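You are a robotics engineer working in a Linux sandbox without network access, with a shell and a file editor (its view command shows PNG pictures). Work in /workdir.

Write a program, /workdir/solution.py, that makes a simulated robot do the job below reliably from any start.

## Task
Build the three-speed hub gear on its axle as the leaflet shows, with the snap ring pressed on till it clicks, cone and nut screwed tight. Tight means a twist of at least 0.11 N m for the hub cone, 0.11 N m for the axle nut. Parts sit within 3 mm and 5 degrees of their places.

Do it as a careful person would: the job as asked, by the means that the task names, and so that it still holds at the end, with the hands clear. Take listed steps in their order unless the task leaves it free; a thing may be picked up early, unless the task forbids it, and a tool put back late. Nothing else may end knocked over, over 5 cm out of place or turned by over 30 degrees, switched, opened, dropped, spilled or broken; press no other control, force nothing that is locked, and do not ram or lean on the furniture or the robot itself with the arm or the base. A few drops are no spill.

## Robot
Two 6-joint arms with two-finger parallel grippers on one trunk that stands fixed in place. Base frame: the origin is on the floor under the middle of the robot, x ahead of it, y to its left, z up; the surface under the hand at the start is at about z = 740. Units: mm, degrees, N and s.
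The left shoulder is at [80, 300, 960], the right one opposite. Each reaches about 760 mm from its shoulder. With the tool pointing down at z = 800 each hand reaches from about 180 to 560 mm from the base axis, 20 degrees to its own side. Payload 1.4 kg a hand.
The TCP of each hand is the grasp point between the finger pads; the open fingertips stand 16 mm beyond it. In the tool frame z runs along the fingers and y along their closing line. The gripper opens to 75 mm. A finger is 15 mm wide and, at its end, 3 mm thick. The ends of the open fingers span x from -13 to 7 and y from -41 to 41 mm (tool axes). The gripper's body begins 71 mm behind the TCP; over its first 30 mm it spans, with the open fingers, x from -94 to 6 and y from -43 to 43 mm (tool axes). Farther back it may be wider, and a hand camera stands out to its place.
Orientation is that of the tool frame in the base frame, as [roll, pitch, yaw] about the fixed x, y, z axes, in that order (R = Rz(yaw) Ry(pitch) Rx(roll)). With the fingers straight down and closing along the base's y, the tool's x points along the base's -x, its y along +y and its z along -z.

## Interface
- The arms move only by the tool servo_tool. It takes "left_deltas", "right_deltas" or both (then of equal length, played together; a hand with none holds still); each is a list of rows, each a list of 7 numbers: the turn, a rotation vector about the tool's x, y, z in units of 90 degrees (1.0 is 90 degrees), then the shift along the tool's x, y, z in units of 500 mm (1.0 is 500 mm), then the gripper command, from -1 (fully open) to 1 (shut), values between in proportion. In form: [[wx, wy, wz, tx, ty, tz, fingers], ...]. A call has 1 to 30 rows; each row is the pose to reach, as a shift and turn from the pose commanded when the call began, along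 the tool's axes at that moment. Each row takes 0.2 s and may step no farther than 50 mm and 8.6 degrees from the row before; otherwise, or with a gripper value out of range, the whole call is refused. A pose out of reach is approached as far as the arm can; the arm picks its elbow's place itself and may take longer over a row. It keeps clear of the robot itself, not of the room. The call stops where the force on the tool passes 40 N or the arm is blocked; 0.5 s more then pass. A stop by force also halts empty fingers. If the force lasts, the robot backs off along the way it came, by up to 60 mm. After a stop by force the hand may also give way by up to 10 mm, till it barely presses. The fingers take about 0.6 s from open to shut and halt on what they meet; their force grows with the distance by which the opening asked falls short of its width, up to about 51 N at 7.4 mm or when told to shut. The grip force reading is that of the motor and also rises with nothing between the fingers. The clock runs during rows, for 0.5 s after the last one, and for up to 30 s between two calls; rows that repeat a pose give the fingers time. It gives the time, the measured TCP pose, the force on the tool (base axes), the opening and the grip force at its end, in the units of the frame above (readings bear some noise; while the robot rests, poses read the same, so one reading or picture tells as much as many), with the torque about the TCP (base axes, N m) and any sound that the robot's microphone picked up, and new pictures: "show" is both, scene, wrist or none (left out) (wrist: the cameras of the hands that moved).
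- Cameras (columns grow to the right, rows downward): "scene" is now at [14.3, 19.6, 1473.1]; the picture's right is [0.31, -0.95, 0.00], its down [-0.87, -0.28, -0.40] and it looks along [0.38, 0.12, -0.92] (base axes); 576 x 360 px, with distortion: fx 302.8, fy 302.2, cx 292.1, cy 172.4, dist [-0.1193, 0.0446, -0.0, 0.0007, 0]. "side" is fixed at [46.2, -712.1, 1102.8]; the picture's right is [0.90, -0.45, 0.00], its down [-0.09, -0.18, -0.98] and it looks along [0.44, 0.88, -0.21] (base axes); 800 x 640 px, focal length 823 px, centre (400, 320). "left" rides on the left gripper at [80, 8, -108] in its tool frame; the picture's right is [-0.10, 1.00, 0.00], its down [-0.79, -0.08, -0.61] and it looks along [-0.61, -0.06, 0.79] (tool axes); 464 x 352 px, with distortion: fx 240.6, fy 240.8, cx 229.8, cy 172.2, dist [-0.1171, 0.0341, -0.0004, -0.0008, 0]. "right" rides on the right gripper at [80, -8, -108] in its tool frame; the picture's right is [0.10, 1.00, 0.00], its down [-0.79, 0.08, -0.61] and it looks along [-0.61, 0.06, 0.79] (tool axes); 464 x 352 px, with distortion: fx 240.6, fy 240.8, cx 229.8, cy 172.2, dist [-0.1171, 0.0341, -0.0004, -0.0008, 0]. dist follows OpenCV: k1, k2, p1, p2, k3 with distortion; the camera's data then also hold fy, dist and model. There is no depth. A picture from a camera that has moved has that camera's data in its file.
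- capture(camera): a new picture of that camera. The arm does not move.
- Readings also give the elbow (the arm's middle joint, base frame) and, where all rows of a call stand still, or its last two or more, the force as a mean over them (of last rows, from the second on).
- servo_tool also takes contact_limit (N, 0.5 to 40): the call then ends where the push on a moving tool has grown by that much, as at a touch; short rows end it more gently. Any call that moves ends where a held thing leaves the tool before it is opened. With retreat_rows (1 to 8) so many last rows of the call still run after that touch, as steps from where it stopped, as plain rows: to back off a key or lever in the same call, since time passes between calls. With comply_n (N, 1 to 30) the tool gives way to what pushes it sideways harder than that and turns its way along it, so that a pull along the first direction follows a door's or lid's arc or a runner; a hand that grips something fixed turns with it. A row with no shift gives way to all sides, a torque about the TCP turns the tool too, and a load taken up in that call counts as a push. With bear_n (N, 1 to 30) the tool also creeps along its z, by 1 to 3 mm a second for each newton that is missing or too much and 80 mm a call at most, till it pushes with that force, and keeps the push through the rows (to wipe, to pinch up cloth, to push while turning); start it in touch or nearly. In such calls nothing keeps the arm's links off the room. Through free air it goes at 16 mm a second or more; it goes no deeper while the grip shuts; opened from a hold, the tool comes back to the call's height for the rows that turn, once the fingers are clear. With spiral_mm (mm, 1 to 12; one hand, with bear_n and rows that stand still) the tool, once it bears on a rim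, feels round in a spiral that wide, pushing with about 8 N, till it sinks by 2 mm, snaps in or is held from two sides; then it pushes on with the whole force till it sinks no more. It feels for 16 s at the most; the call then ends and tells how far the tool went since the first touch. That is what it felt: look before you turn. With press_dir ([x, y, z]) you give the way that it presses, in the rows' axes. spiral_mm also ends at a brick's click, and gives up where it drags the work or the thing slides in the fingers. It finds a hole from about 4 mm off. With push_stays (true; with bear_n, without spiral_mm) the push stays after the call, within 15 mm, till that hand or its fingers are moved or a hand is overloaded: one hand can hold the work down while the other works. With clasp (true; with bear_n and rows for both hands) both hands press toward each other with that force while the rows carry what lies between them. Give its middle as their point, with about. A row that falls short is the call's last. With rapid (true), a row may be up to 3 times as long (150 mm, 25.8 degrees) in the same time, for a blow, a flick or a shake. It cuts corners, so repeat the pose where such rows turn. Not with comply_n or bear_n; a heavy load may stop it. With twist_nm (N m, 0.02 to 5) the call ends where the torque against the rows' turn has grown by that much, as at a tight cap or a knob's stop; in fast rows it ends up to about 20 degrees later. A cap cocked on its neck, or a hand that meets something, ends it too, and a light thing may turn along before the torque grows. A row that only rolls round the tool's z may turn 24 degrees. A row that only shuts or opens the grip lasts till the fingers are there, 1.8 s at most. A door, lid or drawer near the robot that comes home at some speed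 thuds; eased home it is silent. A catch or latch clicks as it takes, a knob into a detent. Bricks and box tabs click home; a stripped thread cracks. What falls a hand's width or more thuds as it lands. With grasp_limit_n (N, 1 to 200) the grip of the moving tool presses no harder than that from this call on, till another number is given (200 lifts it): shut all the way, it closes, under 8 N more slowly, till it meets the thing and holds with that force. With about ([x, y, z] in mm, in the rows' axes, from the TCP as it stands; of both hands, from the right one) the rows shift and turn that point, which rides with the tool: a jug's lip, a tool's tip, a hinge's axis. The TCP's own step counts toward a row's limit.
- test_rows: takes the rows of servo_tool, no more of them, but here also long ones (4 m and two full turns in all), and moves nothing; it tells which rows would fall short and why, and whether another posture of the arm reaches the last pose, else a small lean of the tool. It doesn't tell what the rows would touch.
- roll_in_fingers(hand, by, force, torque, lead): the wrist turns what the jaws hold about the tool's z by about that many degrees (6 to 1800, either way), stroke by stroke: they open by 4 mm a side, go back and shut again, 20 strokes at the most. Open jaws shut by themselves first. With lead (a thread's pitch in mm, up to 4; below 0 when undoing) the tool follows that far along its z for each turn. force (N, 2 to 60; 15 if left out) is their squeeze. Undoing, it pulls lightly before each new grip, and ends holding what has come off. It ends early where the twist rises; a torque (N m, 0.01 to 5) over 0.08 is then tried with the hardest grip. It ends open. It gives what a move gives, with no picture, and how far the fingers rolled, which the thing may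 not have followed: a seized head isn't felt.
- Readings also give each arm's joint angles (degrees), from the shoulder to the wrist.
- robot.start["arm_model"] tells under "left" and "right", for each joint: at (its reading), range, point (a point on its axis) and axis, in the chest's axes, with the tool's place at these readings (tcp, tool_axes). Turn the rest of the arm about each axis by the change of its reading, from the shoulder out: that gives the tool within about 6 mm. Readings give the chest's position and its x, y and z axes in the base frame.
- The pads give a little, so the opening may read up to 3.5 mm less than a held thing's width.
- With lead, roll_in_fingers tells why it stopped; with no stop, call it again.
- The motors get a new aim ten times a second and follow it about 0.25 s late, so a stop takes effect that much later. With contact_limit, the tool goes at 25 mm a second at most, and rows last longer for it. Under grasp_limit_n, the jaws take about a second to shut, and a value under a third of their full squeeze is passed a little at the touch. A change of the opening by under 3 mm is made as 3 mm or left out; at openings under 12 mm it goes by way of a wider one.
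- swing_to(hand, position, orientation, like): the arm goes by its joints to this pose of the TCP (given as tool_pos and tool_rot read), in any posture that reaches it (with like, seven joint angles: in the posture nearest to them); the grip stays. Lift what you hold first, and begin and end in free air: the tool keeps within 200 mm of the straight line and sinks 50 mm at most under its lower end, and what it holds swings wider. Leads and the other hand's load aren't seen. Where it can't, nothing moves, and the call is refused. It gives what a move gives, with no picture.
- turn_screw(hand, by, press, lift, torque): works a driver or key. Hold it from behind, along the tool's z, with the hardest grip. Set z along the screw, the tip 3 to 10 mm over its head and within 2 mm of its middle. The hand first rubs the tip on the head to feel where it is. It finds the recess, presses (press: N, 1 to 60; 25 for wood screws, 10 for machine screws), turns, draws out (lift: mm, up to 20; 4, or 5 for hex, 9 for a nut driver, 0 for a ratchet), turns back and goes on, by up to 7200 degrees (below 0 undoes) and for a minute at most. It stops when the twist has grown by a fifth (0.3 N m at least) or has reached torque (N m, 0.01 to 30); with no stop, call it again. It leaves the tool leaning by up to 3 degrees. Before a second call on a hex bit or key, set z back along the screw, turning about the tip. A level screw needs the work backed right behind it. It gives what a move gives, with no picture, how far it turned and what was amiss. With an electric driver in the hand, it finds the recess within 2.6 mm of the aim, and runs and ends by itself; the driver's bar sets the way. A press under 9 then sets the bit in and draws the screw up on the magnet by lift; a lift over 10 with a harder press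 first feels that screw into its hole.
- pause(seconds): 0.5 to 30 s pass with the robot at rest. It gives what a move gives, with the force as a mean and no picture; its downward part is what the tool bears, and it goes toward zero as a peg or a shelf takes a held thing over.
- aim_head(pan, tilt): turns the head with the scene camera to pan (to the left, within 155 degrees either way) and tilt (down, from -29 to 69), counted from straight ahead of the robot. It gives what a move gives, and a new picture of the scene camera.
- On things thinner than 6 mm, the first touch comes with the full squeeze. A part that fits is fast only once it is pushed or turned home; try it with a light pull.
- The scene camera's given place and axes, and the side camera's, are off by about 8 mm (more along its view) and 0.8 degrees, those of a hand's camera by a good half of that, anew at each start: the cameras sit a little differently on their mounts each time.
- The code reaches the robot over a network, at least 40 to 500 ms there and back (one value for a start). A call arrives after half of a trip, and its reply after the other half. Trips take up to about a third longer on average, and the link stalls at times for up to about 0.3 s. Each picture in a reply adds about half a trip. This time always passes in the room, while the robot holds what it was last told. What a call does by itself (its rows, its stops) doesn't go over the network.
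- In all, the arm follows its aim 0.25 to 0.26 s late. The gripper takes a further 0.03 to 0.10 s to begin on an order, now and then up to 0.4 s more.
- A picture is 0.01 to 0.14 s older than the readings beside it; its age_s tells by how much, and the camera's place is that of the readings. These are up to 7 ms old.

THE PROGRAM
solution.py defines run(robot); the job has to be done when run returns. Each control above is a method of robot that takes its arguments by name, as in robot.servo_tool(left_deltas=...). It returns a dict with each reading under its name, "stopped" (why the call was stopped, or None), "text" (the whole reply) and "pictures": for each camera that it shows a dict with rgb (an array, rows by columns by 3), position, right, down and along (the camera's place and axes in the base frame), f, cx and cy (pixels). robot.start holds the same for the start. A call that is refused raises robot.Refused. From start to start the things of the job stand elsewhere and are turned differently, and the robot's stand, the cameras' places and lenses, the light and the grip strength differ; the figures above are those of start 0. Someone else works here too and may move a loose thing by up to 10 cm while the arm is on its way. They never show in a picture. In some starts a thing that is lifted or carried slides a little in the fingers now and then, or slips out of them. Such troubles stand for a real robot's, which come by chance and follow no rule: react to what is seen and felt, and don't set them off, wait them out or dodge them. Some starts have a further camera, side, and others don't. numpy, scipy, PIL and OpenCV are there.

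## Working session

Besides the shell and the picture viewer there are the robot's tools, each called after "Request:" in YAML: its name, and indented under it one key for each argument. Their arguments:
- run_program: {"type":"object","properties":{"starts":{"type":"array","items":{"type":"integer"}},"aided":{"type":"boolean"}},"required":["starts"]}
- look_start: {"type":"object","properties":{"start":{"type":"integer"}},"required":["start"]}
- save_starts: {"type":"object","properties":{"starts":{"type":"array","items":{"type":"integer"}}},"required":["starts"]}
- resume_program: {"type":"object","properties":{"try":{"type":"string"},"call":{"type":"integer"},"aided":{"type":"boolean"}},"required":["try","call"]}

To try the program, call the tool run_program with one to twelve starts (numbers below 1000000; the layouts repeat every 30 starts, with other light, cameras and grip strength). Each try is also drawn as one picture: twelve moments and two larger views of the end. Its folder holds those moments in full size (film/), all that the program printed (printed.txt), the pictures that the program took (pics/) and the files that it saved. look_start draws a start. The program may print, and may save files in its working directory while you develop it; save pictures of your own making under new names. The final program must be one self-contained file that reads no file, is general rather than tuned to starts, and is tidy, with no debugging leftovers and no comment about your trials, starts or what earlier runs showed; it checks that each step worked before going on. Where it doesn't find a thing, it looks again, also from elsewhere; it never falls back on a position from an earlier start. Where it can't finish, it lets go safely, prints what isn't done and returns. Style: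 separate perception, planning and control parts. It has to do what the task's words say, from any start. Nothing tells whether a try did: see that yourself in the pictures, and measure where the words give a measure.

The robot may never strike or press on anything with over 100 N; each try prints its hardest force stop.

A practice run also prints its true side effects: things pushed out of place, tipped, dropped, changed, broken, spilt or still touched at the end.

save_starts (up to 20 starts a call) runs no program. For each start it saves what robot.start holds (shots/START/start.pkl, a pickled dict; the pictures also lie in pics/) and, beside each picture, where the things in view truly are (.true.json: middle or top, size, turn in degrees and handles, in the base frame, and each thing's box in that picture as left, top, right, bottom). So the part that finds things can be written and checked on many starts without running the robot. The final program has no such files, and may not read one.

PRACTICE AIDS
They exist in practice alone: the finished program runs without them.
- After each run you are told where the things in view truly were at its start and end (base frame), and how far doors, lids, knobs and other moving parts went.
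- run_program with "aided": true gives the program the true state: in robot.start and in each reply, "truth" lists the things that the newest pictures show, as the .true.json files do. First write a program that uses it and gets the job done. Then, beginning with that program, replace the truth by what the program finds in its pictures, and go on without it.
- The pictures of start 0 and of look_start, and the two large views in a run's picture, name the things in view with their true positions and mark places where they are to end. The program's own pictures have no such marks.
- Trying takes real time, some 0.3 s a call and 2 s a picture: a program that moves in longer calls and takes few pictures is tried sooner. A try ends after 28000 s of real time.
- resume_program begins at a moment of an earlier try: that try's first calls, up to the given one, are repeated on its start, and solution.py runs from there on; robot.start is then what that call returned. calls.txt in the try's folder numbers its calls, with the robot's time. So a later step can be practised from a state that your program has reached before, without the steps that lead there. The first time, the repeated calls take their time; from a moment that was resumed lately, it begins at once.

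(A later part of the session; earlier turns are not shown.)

View /workdir/pics/m_scene.png

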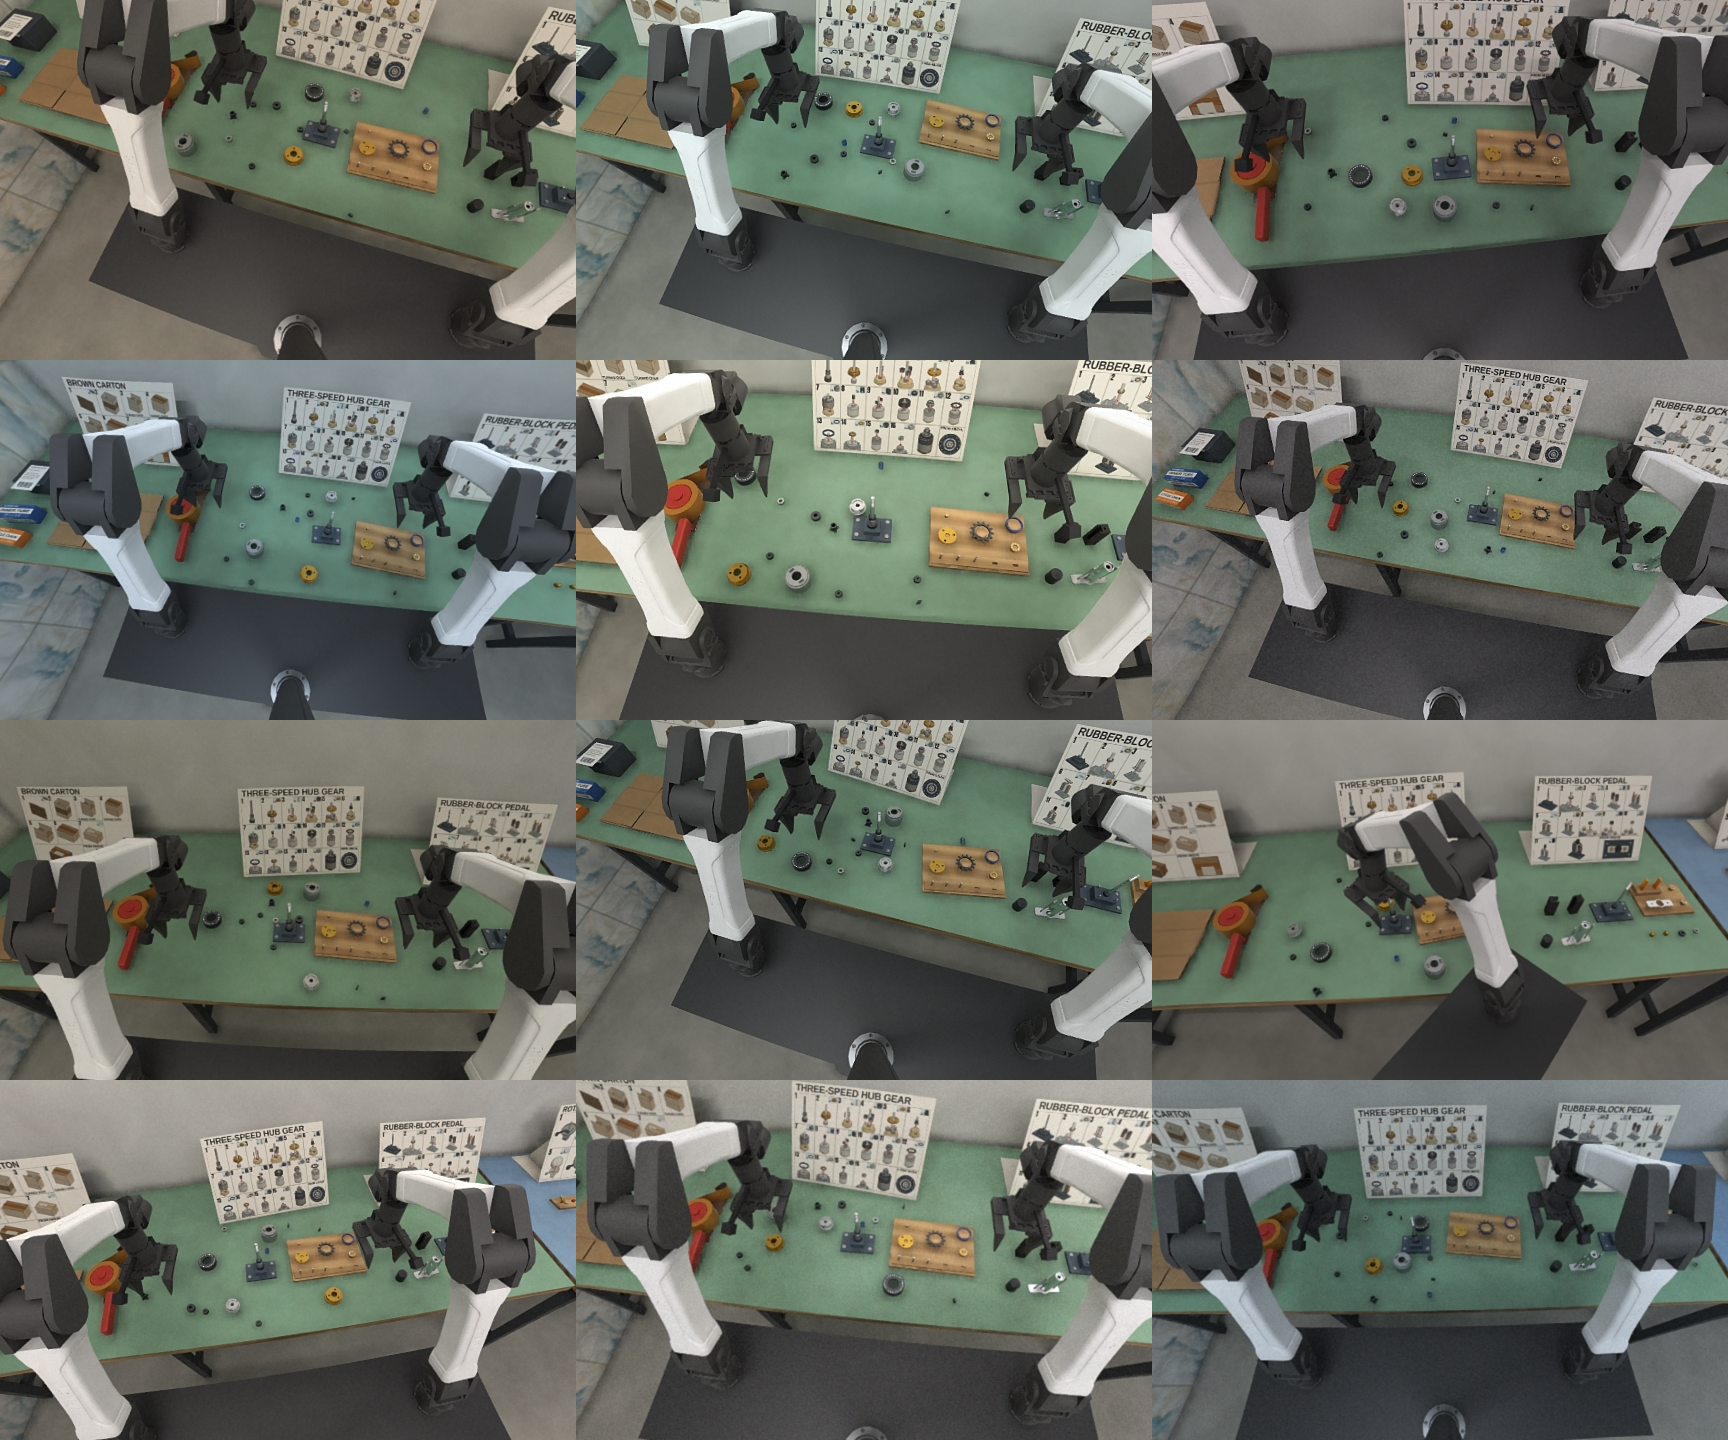

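```bash
cd /workdir && python3 -c "
from PIL import Image
ims=[Image.open(f'shots/{i}/pics/000_side.png').resize((400,320)) for i in range(16)]
W,H=ims[0].size
o=Image.new('RGB',(W*4,H*4))
for i,m in enumerate(ims): o.paste(m,((i%4)*W,(i//4)*H))
o.save('pics/m_side.png')
"; for i in 0 1 2 3 4 5 6 7 8 9; do cat shots/$i/pics/000_side.json; echo; done
```

```text
{"position": [46.2, -712.1, 1102.8], "right": [0.8954, -0.4453, 0.0], "down": [-0.0915, -0.184, -0.9787], "along": [0.4358, 0.8763, -0.2055], "f": 822.6, "cx": 400.0, "cy": 320.0, "age_s": 0.092}
{"position": [784.6, 766.0, 1237.0], "right": [-0.8916, 0.4528, 0.0], "down": [0.1833, 0.3609, -0.9144], "along": [-0.414, -0.8153, -0.4048], "f": 709.4, "cx": 400.0, "cy": 320.0, "age_s": 0.125}
{"position": [-147.3, -774.9, 1186.4], "right": [0.7929, -0.6093, 0.0], "down": [-0.1939, -0.2524, -0.948], "along": [0.5776, 0.7517, -0.3183], "f": 873.9, "cx": 400.0, "cy": 320.0, "age_s": 0.034}
{"position": [43.2, -1201.9, 1212.1], "right": [0.9702, -0.2423, 0.0], "down": [-0.0644, -0.2578, -0.9641], "along": [0.2336, 0.9353, -0.2657], "f": 879.2, "cx": 400.0, "cy": 320.0, "age_s": 0.02}
{"position": [-11.8, 854.7, 1232.6], "right": [-0.9193, -0.3936, 0.0], "down": [-0.1599, 0.3734, -0.9138], "along": [0.3597, -0.84, -0.4062], "f": 762.9, "cx": 400.0, "cy": 320.0, "age_s": 0.094}
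{"position": [-13.8, 706.2, 1224.5], "right": [-0.8302, -0.5575, 0.0], "down": [-0.2294, 0.3416, -0.9114], "along": [0.5081, -0.7566, -0.4114], "f": 803.3, "cx": 400.0, "cy": 320.0, "age_s": 0.054}
{"position": [618.1, -837.2, 1091.8], "right": [0.9918, 0.1279, 0.0], "down": [0.0268, -0.2076, -0.9778], "along": [-0.1251, 0.9698, -0.2094], "f": 783.9, "cx": 400.0, "cy": 320.0, "age_s": 0.06}
{"position": [787.4, -759.5, 1151.4], "right": [0.9623, 0.272, 0.0], "down": [0.0758, -0.268, -0.9604], "along": [-0.2612, 0.9242, -0.2785], "f": 780.5, "cx": 400.0, "cy": 320.0, "age_s": 0.096}
{"position": [-318.2, -826.7, 1152.2], "right": [0.5878, -0.809, 0.0], "down": [-0.2267, -0.1647, -0.9599], "along": [0.7766, 0.5642, -0.2802], "f": 758.6, "cx": 400.0, "cy": 320.0, "age_s": 0.127}
{"position": [146.0, -779.7, 1143.9], "right": [0.8723, -0.489, 0.0], "down": [-0.1654, -0.295, -0.9411], "along": [0.4602, 0.8209, -0.3382], "f": 879.2, "cx": 400.0, "cy": 320.0, "age_s": 0.119}
```

View /workdir/pics/m_side.png

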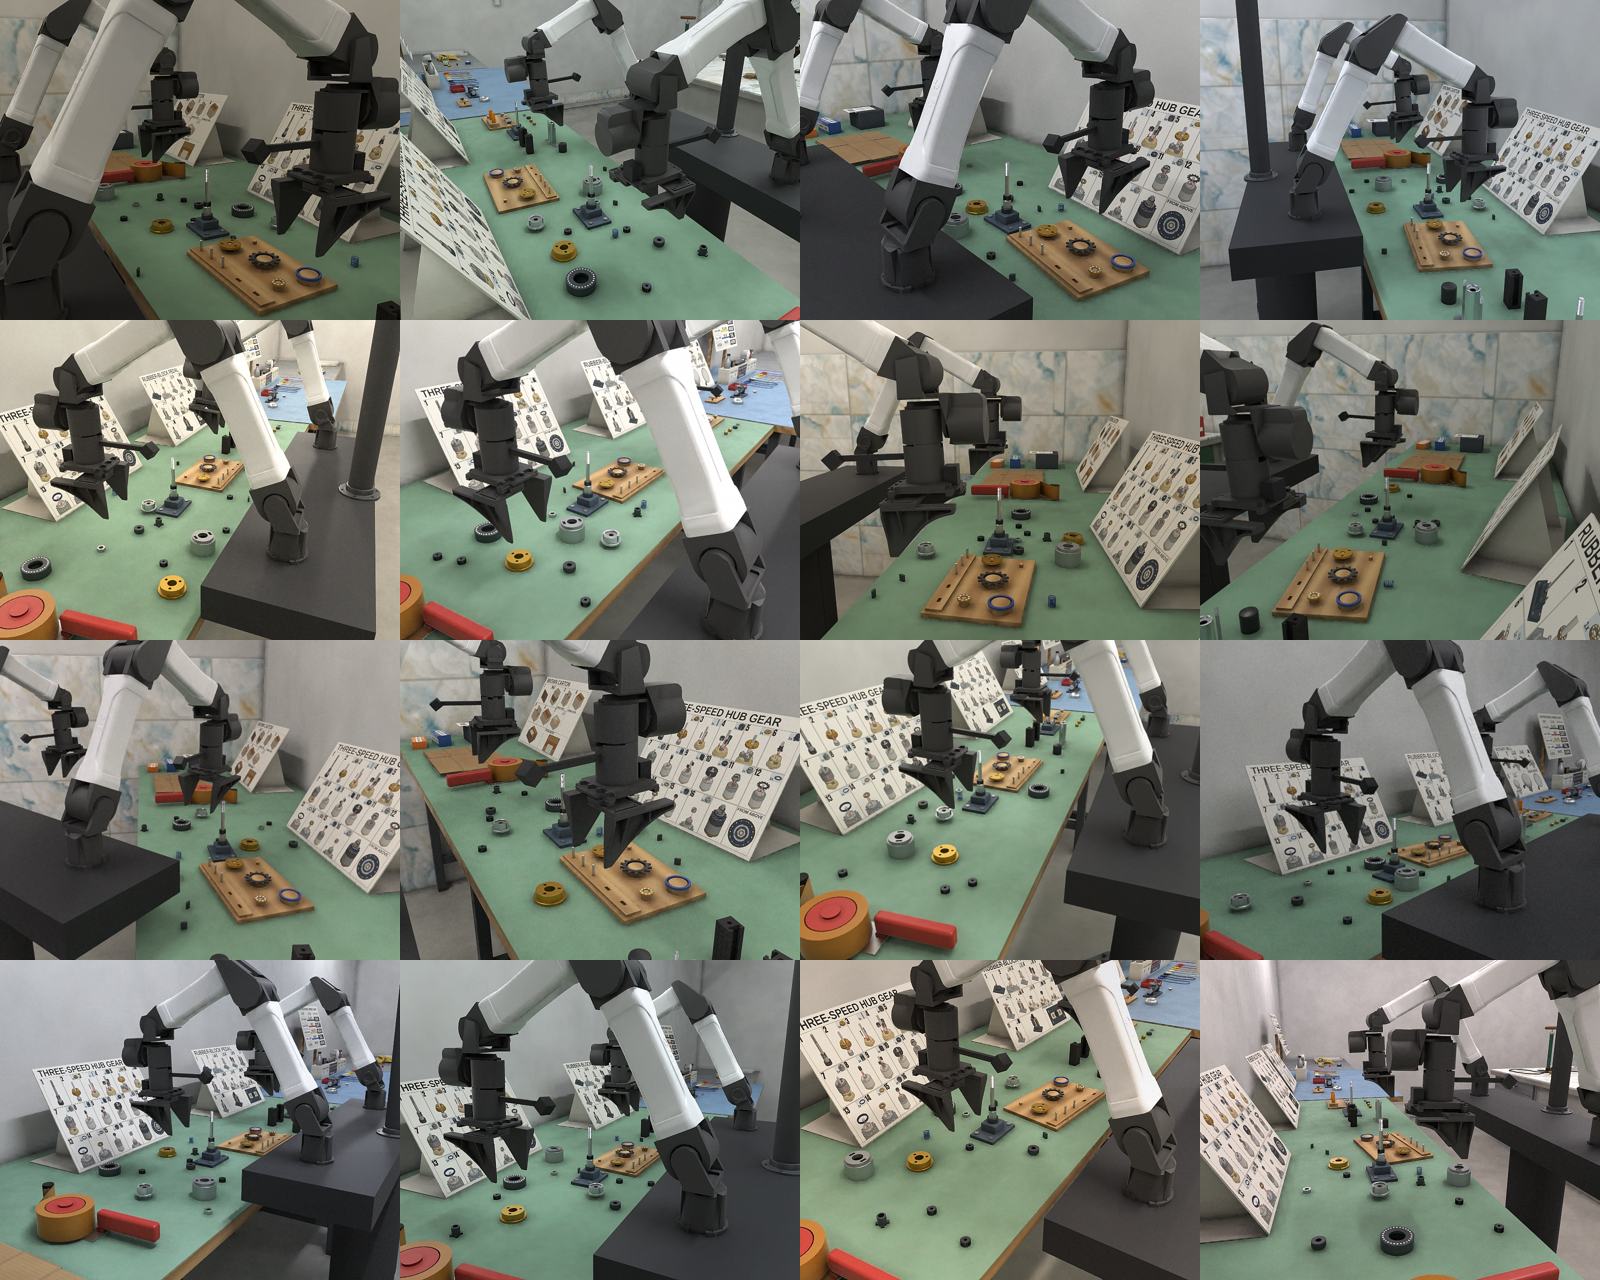

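```bash
mkdir -p /workdir/dev && cd /workdir && cat > dev/base.py <<'E'
import numpy as np, cv2, pickle, json, time, os
from scipy.spatial.transform import Rotation as Rot
def rpy(a): return Rot.from_euler('xyz',a,degrees=True).as_matrix()
def rv(v): return Rot.from_rotvec(np.radians(v)).as_matrix()
def logR(R): return np.degrees(Rot.from_matrix(R).as_rotvec())
DOWN=np.diag([-1.,1,-1])
def down(yaw=0,pitch=0): return rv([0,0,yaw])@rv([0,-pitch,0])@DOWN
def camR(p): return np.array([p['right'],p['down'],p['along']],float).T
def K(p): return np.array([[p['f'],0,p['cx']],[0,p.get('fy',p['f']),p['cy']],[0,0,1.]])
def rays(p,uv):
    d=np.array(p.get('dist',[0]*5),float)
    n=cv2.undistortPoints(np.asarray(uv,float).reshape(-1,1,2),K(p),d).reshape(-1,2)
    return np.c_[n,np.ones(len(n))]@camR(p).T
def onplane(p,uv,z):
    r=rays(p,uv); o=np.array(p['position'],float)
    return o+r*((z-o[2])/r[:,2])[:,None]
def project(p,P):
    c=(np.atleast_2d(P)-np.array(p['position']))@camR(p)
    d=np.array(p.get('dist',[0]*5),float)
    return cv2.projectPoints(c,np.zeros(3),np.zeros(3),K(p),d)[0].reshape(-1,2)
class Arm:
    def __init__(s,robot,side):
        s.r=robot;s.side=side;s.last=robot.start
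        s.p,s.R=s.pose(); s.g=-1
    def pose(s): return np.array(s.last[s.side+'_tool_pos'],float),rpy(s.last[s.side+'_tool_rot'])
    def go(s,p=None,R=None,g=None,step=30,astep=8,hold=0,show='none',**kw):
        p=s.p if p is None else np.array(p,float); R=s.R if R is None else R
        if g is not None: s.g=g
        while True:
            d=s.R.T@(p-s.p); w=logR(s.R.T@R)
            n=int(max(1,np.ceil(np.linalg.norm(d)/step),np.ceil(np.linalg.norm(w)/astep)))
            m=min(n,30-hold)
            rows=[list(w*k/n/90)+list(d*k/n/500)+[s.g] for k in range(1,m+1)]
            rows+=rows[-1:]*hold
            s.last=s.r.servo_tool(**{s.side+'_deltas':[[float(x) for x in r] for r in rows]},show=show if m==n else 'none',**kw)
            s.p=s.p+s.R@d*m/n; s.R=s.R@rv(w*m/n)
            if s.last['stopped']:
                print('STOP',s.last['stopped']); s.p,s.R=s.pose(); break
            if m==n: break
        return s.last
E
python3 - <<'E'
import sys; sys.path.insert(0,'dev')
from base import *
s=pickle.load(open('shots/0/start.pkl','rb'))
p=s['pictures']['scene']
print(onplane(p,[(276,55),(415,88),(321,131),(352,122),(440,141),(437,191),(348,172),(229,139),(276,105)],740))
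E
```

```text
[[ 704.13594664  299.22909171  740.        ]
 [ 713.3690119  -155.24066697  740.        ]
 [ 468.56594248   81.46125048  740.        ]
 [ 525.95131677    4.64711207  740.        ]
 [ 545.41825297 -251.61018653  740.        ]
 [ 388.69263969 -261.1317875   740.        ]
 [ 368.55774833  -21.38693591  740.        ]
 [ 364.29471559  319.31084227  740.        ]
 [ 514.1842382   232.18282088  740.        ]]
```

```bash
cd /workdir && cat > solution.py <<'E'
import sys,os
print(os.getcwd(), os.path.exists('/workdir/dev/base.py'))
E
cat dev/base.py >> solution.py; cat >> solution.py <<'E'
def run(robot):
    L=Arm(robot,'left')
    print(robot.test_rows(left_deltas=[[0,0,0,-0.9,0,0,-1]]))
    r=L.go([450,250,980],down(0,45)); print(r['text'])
    for (x,z) in [(720,985),(690,905),(650,830)]:
        for y in ([240,130,20,-90] if z!=905 else [-90,20,130,240]):
            r=L.go([x,y,z],down(0,52),show='wrist'); print(L.p,L.pose()[0],logR(L.R.T@L.pose()[1]).round(1),r['left_wrist_force'],r['clock'])
    print(r['text'])
E
```

```text
(no output)
```

Request:
run_program:
  starts: [0]

```text
start 0: the program ran to its end; ended at 21 s after 14 calls; force stops 0; side effects: none; picture: runs/003_start0/film.png
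truly, at the start (base frame, mm): planet cage middle [369.0, 134.0, 749.0], turned -79.0 degrees; pinion pin middle [384.0, -37.0, 764.0], turned -88.0 degrees; planet pinion middle [455.0, 141.0, 745.0], turned 22.0 degrees; pinion pin middle [385.0, -77.0, 764.0], turned -88.0 degrees; planet pinion middle [498.0, 298.0, 745.0], turned 144.0 degrees; pinion pin middle [387.0, -117.0, 764.0], turned -88.0 degrees; planet pinion middle [307.0, 232.0, 745.0], turned 96.0 degrees; cage plate middle [441.0, -50.0, 762.0], turned -48.0 degrees; sliding clutch middle [444.0, 341.0, 749.0], turned 67.0 degrees; gear ring middle [308.0, 426.0, 760.0], turned -89.0 degrees; clutch spring middle [626.0, -198.0, 749.0], turned -124.0 degrees; pawl middle [251.0, -50.0, 747.0], turned -121.0 degrees; pawl middle [488.0, 14.0, 742.0], turned 155.0 degrees; ball ring middle [590.0, 136.0, 750.0], turned -142.0 degrees; sprocket driver middle [613.0, 18.0, 754.0], turned 65.0 degrees; sprocket middle [464.0, -134.0, 762.0], turned -78.0 degrees
truly, at the end (base frame, mm): planet cage middle [369.0, 134.0, 749.0], turned -79.0 degrees; pinion pin middle [384.0, -37.0, 764.0], turned -88.0 degrees; planet pinion middle [455.0, 141.0, 745.0], turned 22.0 degrees; pinion pin middle [385.0, -77.0, 764.0], turned -88.0 degrees; planet pinion middle [498.0, 298.0, 745.0], turned 144.0 degrees; pinion pin middle [387.0, -117.0, 764.0], turned -88.0 degrees; planet pinion middle [307.0, 232.0, 745.0], turned 96.0 degrees; cage plate middle [441.0, -50.0, 762.0], turned -48.0 degrees; sliding clutch middle [444.0, 341.0, 749.0], turned 67.0 degrees; gear ring middle [308.0, 426.0, 760.0], turned -89.0 degrees; clutch spring middle [626.0, -198.0, 749.0], turned -124.0 degrees; pawl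 middle [251.0, -50.0, 747.0], turned -121.0 degrees; pawl middle [488.0, 14.0, 742.0], turned 155.0 degrees; ball ring middle [590.0, 136.0, 750.0], turned -142.0 degrees; sprocket driver middle [613.0, 18.0, 754.0], turned 65.0 degrees; sprocket middle [464.0, -134.0, 762.0], turned -78.0 degrees
om here)', 'pictures': {}}
clock: 2.1
left_tool_pos: [442.0, 249.2, 974.8]
left_tool_rot: [179.8, 42.8, 179.0]
left_wrist_force: [3.0, 0.2, 0.7]
left_wrist_torque: [0.0, 0.05, -0.02]
left_opening: 75.0
left_gripper_force: 0.0
left_joint angles: [9.3, -2.9, 0.0, 116.4, 24.0, 95.9, 6.1]
left_elbow: [67.0, 298.8, 1223.9]
right_tool_pos: [399.7, -301.4, 884.5]
right_tool_rot: [-179.6, 0.4, -179.4]
right_wrist_force: [0.0, -0.1, 0.5]
right_wrist_torque: [0.0, 0.03, -0.02]
right_opening: 75.0
right_gripper_force: 0.0
right_joint angles: [0.0, 27.0, 0.0, 92.9, 59.7, 90.4, -0.6]
right_elbow: [200.1, -300.1, 1194.9]
left joints allow a turn about the tool's z of: [130.0, -110.0]
chest position: [0.1, -0.2, 960.0]
chest axes: [[1.0, 0.0, 0.0], [0.0, 1.0, 0.0], [0.0, 0.0, 1.0]]
head pan, tilt: [18.0, 66.2]
[720. 240. 985.] [716.  240.2 995.3] [-0.2 -2.1 -0.6] [-1.2, 0.0, 0.0] 4.9
[720. 130. 985.] [708.9 210.5 986.6] [ 0.6 -0.5  0.5] [-1.5, 0.9, 0.5] 6.1
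[720.  20. 985.] [706.9 193.4 987.7] [ 0.9 -0.9  0.4] [-1.3, 0.4, 1.3] 7.2
[720. -90. 985.] [706.  185.4 987.9] [ 0.8 -1.1  0.3] [-1.5, 0.0, 1.4] 8.2
[690. -90. 905.] [667.8 187.7 893.1] [0.2 2.6 0.8] [6.2, -0.9, -1.1] 9.7
[690.  20. 905.] [672.7 298.5 897. ] [-0.7  0.7 -0.7] [2.0, 0.7, -1.2] 11.4
[690. 130. 905.] [676.8 409.1 905.5] [-0.9 -1.  -0.6] [-5.8, -1.4, -0.6] 13.1
[690. 240. 905.] [680.9 519.3 908.5] [-1.1 -1.5 -0.3] [-5.8, -2.2, -0.6] 14.7
[650. 240. 830.] [632.1 512.4 818.3] [ 0.4  2.3 -1.4] [5.1, 1.9, -0.3] 16.2
[650. 130. 830.] [632.4 405.2 821.6] [1.2 1.  0.4] [5.1, 0.8, -1.3] 17.8
[650.  20. 830.] [631.  297.7 823.3] [1.1 0.8 0.7] [4.0, -0.2, -1.9] 19.5
[650. -90. 830.] [636.1 185.  830.7] [ 1.3 -1.   0.6] [-4.2, 0.6, 0.6] 21.2
clock: 21.2
left_tool_pos: [636.1, 185.0, 830.7]
left_tool_rot: [-179.4, 53.0, 179.1]
left_wrist_force: [-4.2, 0.6, 0.6]
left_wrist_torque: [-0.03, -0.03, -0.05]
left_opening: 75.0
left_gripper_force: 0.0
left_joint angles: [13.3, 45.9, 0.0, 89.6, -8.0, 99.3, 7.5]
left_elbow: [264.0, 252.1, 1144.0]
right_tool_pos: [399.6, -301.5, 884.5]
right_tool_rot: [-179.6, 0.3, -179.4]
right_wrist_force: [0.0, -0.7, 0.1]
right_wrist_torque: [-0.03, 0.01, -0.01]
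right_opening: 75.0
right_gripper_force: 0.1
right_joint angles: [0.0, 27.0, 0.0, 92.9, 59.8, 90.4, -0.6]
right_elbow: [200.1, -300.1, 1194.9]
left joints allow a turn about the tool's z of: [130.0, -110.0]
chest position: [0.1, -0.2, 960.0]
chest axes: [[1.0, 0.0, 0.0], [0.0, 1.0, 0.0], [0.0, 0.0, 1.0]]
head pan, tilt: [18.0, 66.2]
```

```bash
cd /workdir && ls runs/003_start0 runs/003_start0/pics runs/003_start0/film | head -70; head -c 1200 runs/003_start0/printed.txt; cat runs/003_start0/calls.txt | head -20; cat > dev/mont.py <<'E'
import sys
from PIL import Image
def mont(files,cols,out,scale=1,rot=0,crop=None):
    ims=[Image.open(f).convert('RGB') if isinstance(f,str) else Image.fromarray(f) for f in files]
    if crop: ims=[m.crop(crop) for m in ims]
    ims=[m.rotate(rot,expand=True) for m in ims]
    ims=[m.resize((int(m.width*scale),int(m.height*scale)),Image.LANCZOS) for m in ims]
    W=max(m.width for m in ims);H=max(m.height for m in ims)
    o=Image.new('RGB',(W*cols,H*((len(ims)+cols-1)//cols)))
    for i,m in enumerate(ims): o.paste(m,((i%cols)*W,(i//cols)*H))
    o.save(out)
E
python3 -c "
import sys,glob; sys.path.insert(0,'dev')
from mont import *
f=sorted(glob.glob('runs/003_start0/pics/*left.png'));print(f)
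mont(f[1:],4,'pics/a.png',0.7,180)"
```

```text
runs/003_start0:
calls.txt
film
film.png
pics
printed.txt
solution.py

runs/003_start0/film:
00_0s.png
01_0s.png
02_6s.png
03_6s.png
04_6s.png
05_11s.png
06_11s.png
07_18s.png
08_18s.png
09_18s.png
10_21s.png
11_21s.png

runs/003_start0/pics:
000_left.json
000_left.png
000_right.json
000_right.png
000_scene.json
000_scene.png
000_side.json
000_side.png
003_left.json
003_left.png
004_left.json
004_left.png
006_left.json
006_left.png
007_left.json
007_left.png
008_left.json
008_left.png
009_left.json
009_left.png
011_left.json
011_left.png
012_left.json
012_left.png
013_left.json
013_left.png
014_left.json
014_left.png
016_left.json
016_left.png
017_left.json
017_left.png
/workdir/runs/003_start0 True
{'stopped': None, 'text': 'left hand would fall short: row 1 (row 1: joint 4 at its end (1 is at the shoulder); short by 326.0 mm and 0.0 degrees; no clear posture reaches the last pose from here)', 'left hand would fall short': 'row 1 (row 1: joint 4 at its end (1 is at the shoulder); short by 326.0 mm and 0.0 degrees; no clear posture reaches the last pose from here)', 'pictures': {}}
clock: 2.1
left_tool_pos: [442.0, 249.2, 974.8]
left_tool_rot: [179.8, 42.8, 179.0]
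left_wrist_force: [3.0, 0.2, 0.7]
left_wrist_torque: [0.0, 0.05, -0.02]
left_opening: 75.0
left_gripper_force: 0.0
left_joint angles: [9.3, -2.9, 0.0, 116.4, 24.0, 95.9, 6.1]
left_elbow: [67.0, 298.8, 1223.9]
right_tool_pos: [399.7, -301.4, 884.5]
right_tool_rot: [-179.6, 0.4, -179.4]
right_wrist_force: [0.0, -0.1, 0.5]
right_wrist_torque: [0.0, 0.03, -0.02]
right_opening: 75.0
right_gripper_force: 0.0
right_joint angles: [0.0, 27.0, 0.0, 92.9, 59.7, 90.4, -0.6]
right_elbow: [200.1, -300.1, 1194.9]
left joints allow a turn about the tool's z of: [130.0, -110.0]
chest position: [0.1, -0.2, 960.0]
chest axes: [[1.0, 0.0, 0.0], [0.0, 1.0, 0.0], [0.0, 0.0, 1.0]]
head pan, tilt: [18.0, 66.2]
1 0.1 s test_rows
2 2.1 s servo_tool
3 4.9 s servo_tool
4 6.1 s servo_tool
5 7.2 s servo_tool
6 8.2 s servo_tool
7 9.7 s servo_tool
8 11.4 s servo_tool
9 13.1 s servo_tool
10 14.7 s servo_tool
11 16.2 s servo_tool
12 17.8 s servo_tool
13 19.5 s servo_tool
14 21.2 s servo_tool
['runs/003_start0/pics/000_left.png', 'runs/003_start0/pics/003_left.png', 'runs/003_start0/pics/004_left.png', 'runs/003_start0/pics/006_left.png', 'runs/003_start0/pics/007_left.png', 'runs/003_start0/pics/008_left.png', 'runs/003_start0/pics/009_left.png', 'runs/003_start0/pics/011_left.png', 'runs/003_start0/pics/012_left.png', 'runs/003_start0/pics/013_left.png', 'runs/003_start0/pics/014_left.png', 'runs/003_start0/pics/016_left.png', 'runs/003_start0/pics/017_left.png']
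```

View /workdir/pics/a.png

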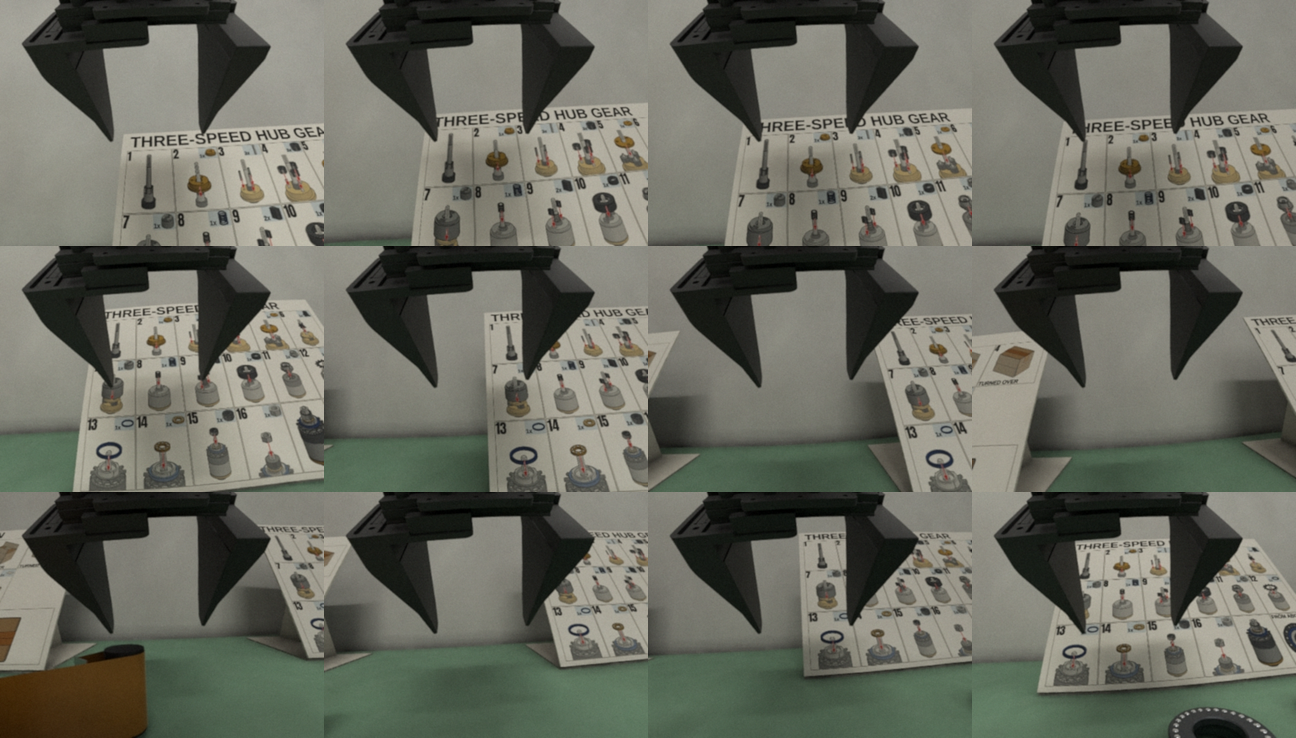

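```bash
cd /workdir && cat > dev/kin.py <<'E'
from base import *
class Kin:
    def __init__(s,start,side):
        m=start['arm_model'][side]; s.side=side
        s.idx=[0,1,3,4,5,6]
        s.at=np.array(m['at'])[s.idx]; s.rng=np.array(m['range'])[s.idx]
        c=np.array([0,0,960.])
        s.pt=np.array(m['point'])[s.idx]+c; s.ax=np.array(m['axis'])[s.idx]; s.ax/=np.linalg.norm(s.ax,axis=1)[:,None]
        s.p0=np.array(m['tcp'])+c; u,_,v=np.linalg.svd(np.array(m['tool_axes']).T); s.R0=u@v
    def fk(s,q,jac=False):
        R=np.eye(3);t=np.zeros(3);A=[];P=[]
        for i in range(6):
            A.append(R@s.ax[i]);P.append(R@s.pt[i]+t)
            Ri=cv2.Rodrigues(s.ax[i]*np.radians(q[i]-s.at[i]))[0]
            t=t+R@(s.pt[i]-Ri@s.pt[i]);R=R@Ri
        p=R@s.p0+t;R=R@s.R0
        if jac: return p,R,np.array(A),np.array(P)
        return p,R
    def ik(s,p,R,q=None):
        q=s.at.copy() if q is None else np.array(q,float)
        for it in range(60):
            pp,RR,A,P=s.fk(q,True)
            e=np.r_[p-pp,200*cv2.Rodrigues(R@RR.T)[0].ravel()]
            if np.linalg.norm(e)<.05: return q,0
            J=np.c_[np.cross(A,pp-P),200*A].T
            d=np.degrees(np.linalg.solve(J.T@J+25*np.eye(6),J.T@e))
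            d*=min(1,20/np.abs(d).max())
            q=np.clip(q+d,s.rng[:,0]+2,s.rng[:,1]-2)
        return q,np.linalg.norm(e)
E
python3 - <<'E'
import sys; sys.path.insert(0,'dev')
from kin import *
s=pickle.load(open('shots/0/start.pkl','rb'))
k=Kin(s,'left')
for q in ([9.3,-2.9,116.4,24.0,95.9,6.1],[13.3,45.9,89.6,-8.0,99.3,7.5]):
    p,R=k.fk(q);print(p,Rot.from_matrix(R).as_euler('xyz',degrees=True))
print(k.ik(np.array([706.,185.4,987.9]),down(0,53)))
for z in (745,800,870):
  for pitch in (0,10,20,30,35,40,50,60):
    ok=[x for x in range(100,900,10) if k.ik(np.array([x,300,z]),down(0,pitch))[1]<.5]
    print(z,pitch,min(ok)-60,max(ok)-60,k.ik(np.array([max(ok),300,z]),down(0,pitch))[0].round(0),k.ik(np.array([min(ok),300,z]),down(0,pitch))[0].round(0))
s=pickle.load(open('shots/4/start.pkl','rb'))
print(onplane(s['pictures']['scene'],[(238,93),(386,101),(295,168)],740))
E
```

```text
[442.01344873 250.0849967  974.58256192] [179.7213755   42.83820655 178.99883509]
[636.33738239 185.60830626 830.93934805] [-179.42345719   53.08220031  179.09475427]
(array([11.99227544, 66.26052269, 13.74019943, 47.5305899 , 99.53748992,
        7.26662215]), np.float64(0.3902679719929753))
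745 0 70 490 [ 0. 83. 23. 74. 90. -0.] [ -0.   3. 172.   5.  90.  -0.]
745 10 110 530 [ 0. 80. 28. 62. 90. -0.] [ -0.  -0. 172.  -2.  90.  -0.]
745 20 160 570 [ 0. 78. 32. 50. 90. -0.] [ -0.   3. 171. -14.  90.  -0.]
745 30 200 610 [ 0. 78. 34. 38. 90. -0.] [ -0.   9. 172. -31.  90.  -0.]
745 35 220 630 [ 0. 79. 34. 32. 90. -0.] [ -0.  14. 172. -40.  90.  -0.]
745 40 240 650 [ 0. 81. 33. 26. 90. -0.] [ -0.  19. 172. -51.  90.  -0.]
745 50 270 690 [ 0. 89. 22. 19. 90. -0.] [ -0.  34. 172. -76.  90.  -0.]
745 60 340 710 [ 0. 86. 35. -1. 90. -0.] [  0.  44. 161. -85.  90.  -0.]
800 0 40 480 [ 0. 72. 31. 76. 90. -0.] [ -0. -34. 171.  43.  90.  -0.]
800 10 60 520 [ 0. 71. 34. 66. 90. -0.] [ -0. -46. 173.  43.  90.  -0.]
800 20 110 570 [ 0. 78. 20. 62. 90. -0.] [ -0. -41. 173.  28.  90.  -0.]
800 30 170 610 [ 0. 76. 27. 47. 90. -0.] [ -0. -28. 172.   6.  90.  -0.]
800 35 200 630 [ 0. 76. 29. 41. 90. -0.] [ -0. -21. 172.  -6.  90.  -0.]
800 40 220 650 [ 0. 77. 29. 34. 90. -0.] [ -0. -16. 173. -17.  90.  -0.]
800 50 270 690 [ 0. 83. 22. 25. 90. -0.] [ -0.   1. 172. -43.  90.  -0.]
800 60 300 720 [ 0. 85. 25. 10. 90. -0.] [ -0.  19. 173. -71.  90.  -0.]
870 0 40 460 [ 0. 62. 36. 82. 90. -0.] [ -0. -45. 157.  68.  90.  -0.]
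870 10 40 510 [ 0. 69. 21. 80. 90. -0.] [ -0. -60. 159.  72.  90.  -0.]
870 20 40 550 [ 0. 66. 29. 66. 90. -0.] [ -0. -77. 160.  77.  90.  -0.]
870 30 60 590 [ 0. 64. 35. 52. 90. -0.] [ -0. -86. 161.  75.  90.  -0.]
870 35 90 620 [ 0. 72. 21. 53. 90. -0.] [ -0. -84. 163.  65.  90.  -0.]
870 40 110 640 [ 0. 71. 25. 44. 90. -0.] [ -0. -85. 166.  59.  90.  -0.]
870 50 160 680 [ 0. 73. 25. 31. 90. -0.] [ -0. -81. 172.  40.  90.  -0.]
870 60 270 710 [ 0. 73. 34. 14. 90. -0.] [ -0. -29. 173. -24.  90.  -0.]
[[ 632.80349353  214.69270927  740.        ]
 [ 643.25465707 -199.07189531  740.        ]
 [ 409.71009917   34.5543576   740.        ]]
```

```bash
cd /workdir && cat > solution.py <<'E'
import sys; sys.path.insert(0,'/workdir/dev')
from kin import *
def run(robot):
    for side,ys in (('left',[150,40]),('right',[-130,-30])):
        A=Arm(robot,side);k=Kin(robot.start,side)
        home=A.p.copy()
        A.go([450,home[1]*.8,980],down(0,45))
        for d in (270,185,105):
            for y in ys:
                x=638+d*np.sin(np.radians(25))-38; z=740+d*np.cos(np.radians(25))+18
                p=np.array([x,y,z]); R=down(0,60)
                while k.ik(p,R)[1]>.5: p[0]-=5
                r=A.go(p,R,g=-1,show='wrist',hold=2); print(A.p,A.pose()[0],logR(A.R.T@A.pose()[1]).round(1),r[side+'_wrist_force'],r['clock'])
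            ys=ys[::-1]
        A.go([450,A.p[1],980]); A.go([400,home[1],950],down(0,20))
E
```

```text
(no output)
```

Request:
run_program:
  starts: [4]

```text
start 4: the program ran to its end; ended at 40 s after 18 calls; force stops 0; side effects: none; picture: runs/004_start4/film.png
truly, at the start (base frame, mm): planet cage middle [263.0, 334.0, 749.0], turned -109.0 degrees; pinion pin middle [340.0, -136.0, 764.0], turned -92.0 degrees; planet pinion middle [286.0, -84.0, 745.0], turned -31.0 degrees; pinion pin middle [339.0, -176.0, 764.0], turned -92.0 degrees; planet pinion middle [236.0, 92.0, 745.0], turned 133.0 degrees; pinion pin middle [338.0, -216.0, 764.0], turned -92.0 degrees; planet pinion middle [316.0, 269.0, 745.0], turned -37.0 degrees; cage plate middle [397.0, -152.0, 762.0], turned -52.0 degrees; sliding clutch middle [405.0, 125.0, 749.0], turned 28.0 degrees; gear ring middle [259.0, 187.0, 760.0], turned 139.0 degrees; clutch spring middle [606.0, 21.0, 749.0], turned 138.0 degrees; pawl middle [538.0, -265.0, 747.0], turned -127.0 degrees; pawl middle [232.0, -89.0, 747.0], turned -75.0 degrees; ball ring middle [546.0, 391.0, 750.0], turned -89.0 degrees; sprocket driver middle [464.0, 71.0, 754.0], turned 112.0 degrees; sprocket middle [414.0, -237.0, 762.0], turned -82.0 degrees
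truly, at the end (base frame, mm): planet cage middle [263.0, 334.0, 749.0], turned -109.0 degrees; pinion pin middle [340.0, -136.0, 764.0], turned -92.0 degrees; planet pinion middle [286.0, -84.0, 745.0], turned -31.0 degrees; pinion pin middle [339.0, -176.0, 764.0], turned -92.0 degrees; planet pinion middle [236.0, 92.0, 745.0], turned 133.0 degrees; pinion pin middle [338.0, -216.0, 764.0], turned -92.0 degrees; planet pinion middle [316.0, 269.0, 745.0], turned -37.0 degrees; cage plate middle [397.0, -152.0, 762.0], turned -52.0 degrees; sliding clutch middle [405.0, 125.0, 749.0], turned 28.0 degrees; gear ring middle [259.0, 187.0, 760.0], turned 139.0 degrees; clutch spring middle [606.0, 21.0, 749.0], turned 138.0 degrees; pawl middle [538.0, -265.0, 747.0], turned -127.0 degrees; pawl middle [232.0, -89.0, 747.0], turned -75.0 degrees; ball ring middle [546.0, 391.0, 750.0], turned -89.0 degrees; sprocket driver middle [464.0, 71.0, 754.0], turned 112.0 degrees; sprocket middle [414.0, -237.0, 762.0], turned -82.0 degrees
[ 714.10693067  150.         1002.7031025 ] [ 716.5  150.7 1005.6] [ 0.6 -0.7 -0.3] [2.5, -1.1, 1.2] 4.9
[ 674.10693067   40.         1002.7031025 ] [ 676.4   39.9 1007.7] [ 0.9 -0.9  0. ] [-0.7, 0.8, 1.1] 7.0
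[678.18437842  40.         925.6669406 ] [677.2  41.9 925.9] [0.2 0.3 0.5] [-7.1, 3.6, 0.1] 8.8
[678.18437842 150.         925.6669406 ] [677.1 152.3 921.3] [-0.4  0.8 -0.3] [5.1, -1.9, 0.1] 10.8
[644.37491748 150.         853.16231764] [643.1 150.3 850.2] [0.3 0.7 0.2] [2.4, -0.6, -1.3] 12.6
[644.37491748  40.         853.16231764] [645.3  36.9 856.1] [ 0.7 -0.5  0.1] [-5.4, 3.1, 0.7] 14.6
STOP stopped in row 12 (right hand): the arm was blocked; the commanded pose is now the measured one
[ 710.4 -130.4  983.9] [ 710.4 -130.4  983.9] [0. 0. 0.] [1.2, 0.1, -1.9] 25.0
[ 664.10693067  -30.         1002.7031025 ] [ 668.7  -26.4 1011.8] [-0.7 -2.   0. ] [4.6, 2.3, 1.1] 27.1
[678.18437842 -30.         925.6669406 ] [685.  -27.2 941.4] [-0.3 -2.9  0.8] [-6.5, -3.2, -0.2] 28.9
[ 678.18437842 -130.          925.6669406 ] [ 681.3 -131.4  924.4] [ 0.4 -0.4  0.4] [0.4, 0.2, -1.6] 30.9
[ 644.37491748 -130.          853.16231764] [ 650.7 -126.7  861.9] [-0.4 -1.3  0. ] [-0.2, -0.4, 1.3] 32.7
[644.37491748 -30.         853.16231764] [653.1 -24.9 864. ] [-0.9 -2.3  0.2] [-5.2, -3.3, 0.8] 34.7
```

```bash
cd /workdir && python3 -c "
import sys,glob; sys.path.insert(0,'dev')
from mont import *
d=sorted(glob.glob('runs/*_start4'))[-1]
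f=[x for x in sorted(glob.glob(d+'/pics/*.png')) if '000_' not in x];print(f)
mont(f,4,'pics/a.png',0.7,180)"
```

```text
['runs/004_start4/pics/002_left.png', 'runs/004_start4/pics/003_left.png', 'runs/004_start4/pics/005_left.png', 'runs/004_start4/pics/006_left.png', 'runs/004_start4/pics/007_left.png', 'runs/004_start4/pics/009_left.png', 'runs/004_start4/pics/014_right.png', 'runs/004_start4/pics/016_right.png', 'runs/004_start4/pics/017_right.png', 'runs/004_start4/pics/018_right.png', 'runs/004_start4/pics/020_right.png', 'runs/004_start4/pics/021_right.png']
```

View /workdir/pics/a.png

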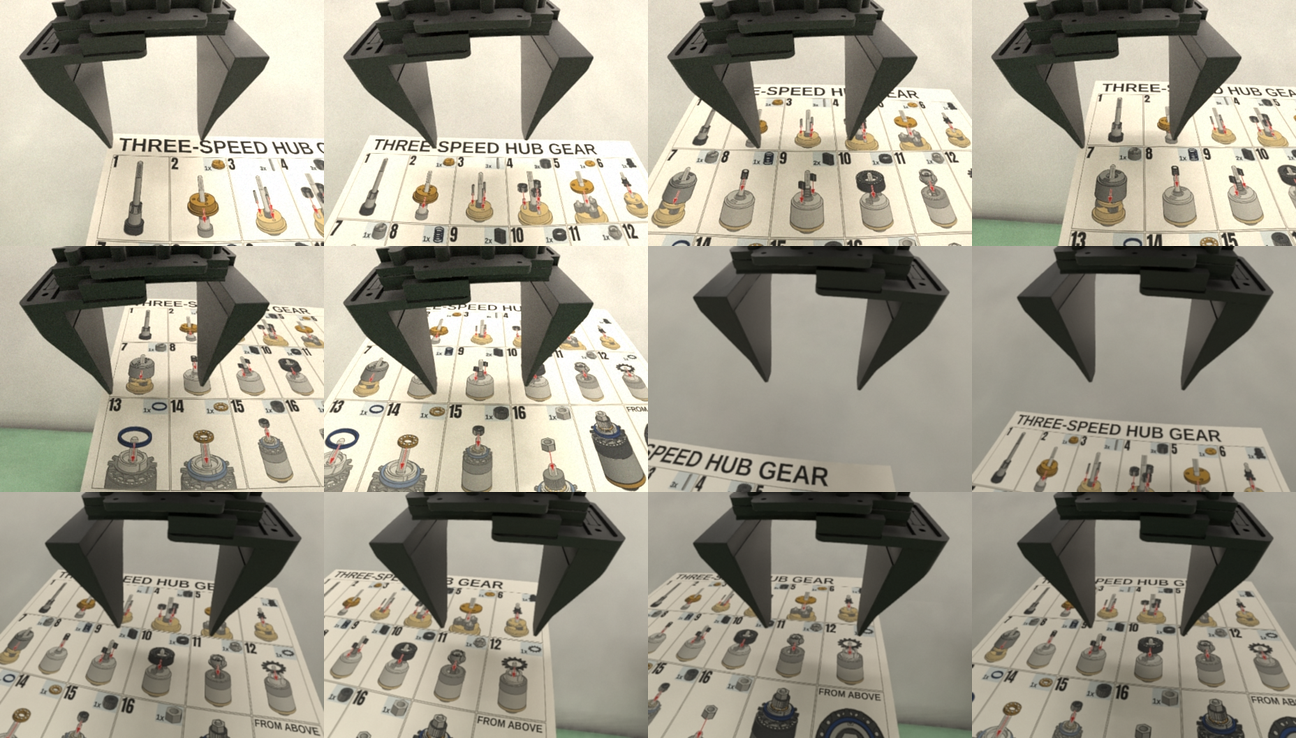

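```bash
cd /workdir && python3 -c "
import sys,glob; sys.path.insert(0,'dev')
from mont import *
d='runs/004_start4/pics/'
mont([d+x for x in ['003_left.png','005_left.png','009_left.png']],1,'pics/a.png',3.2,180,crop=(0,0,464,140))"
```

```text
(no output)
```

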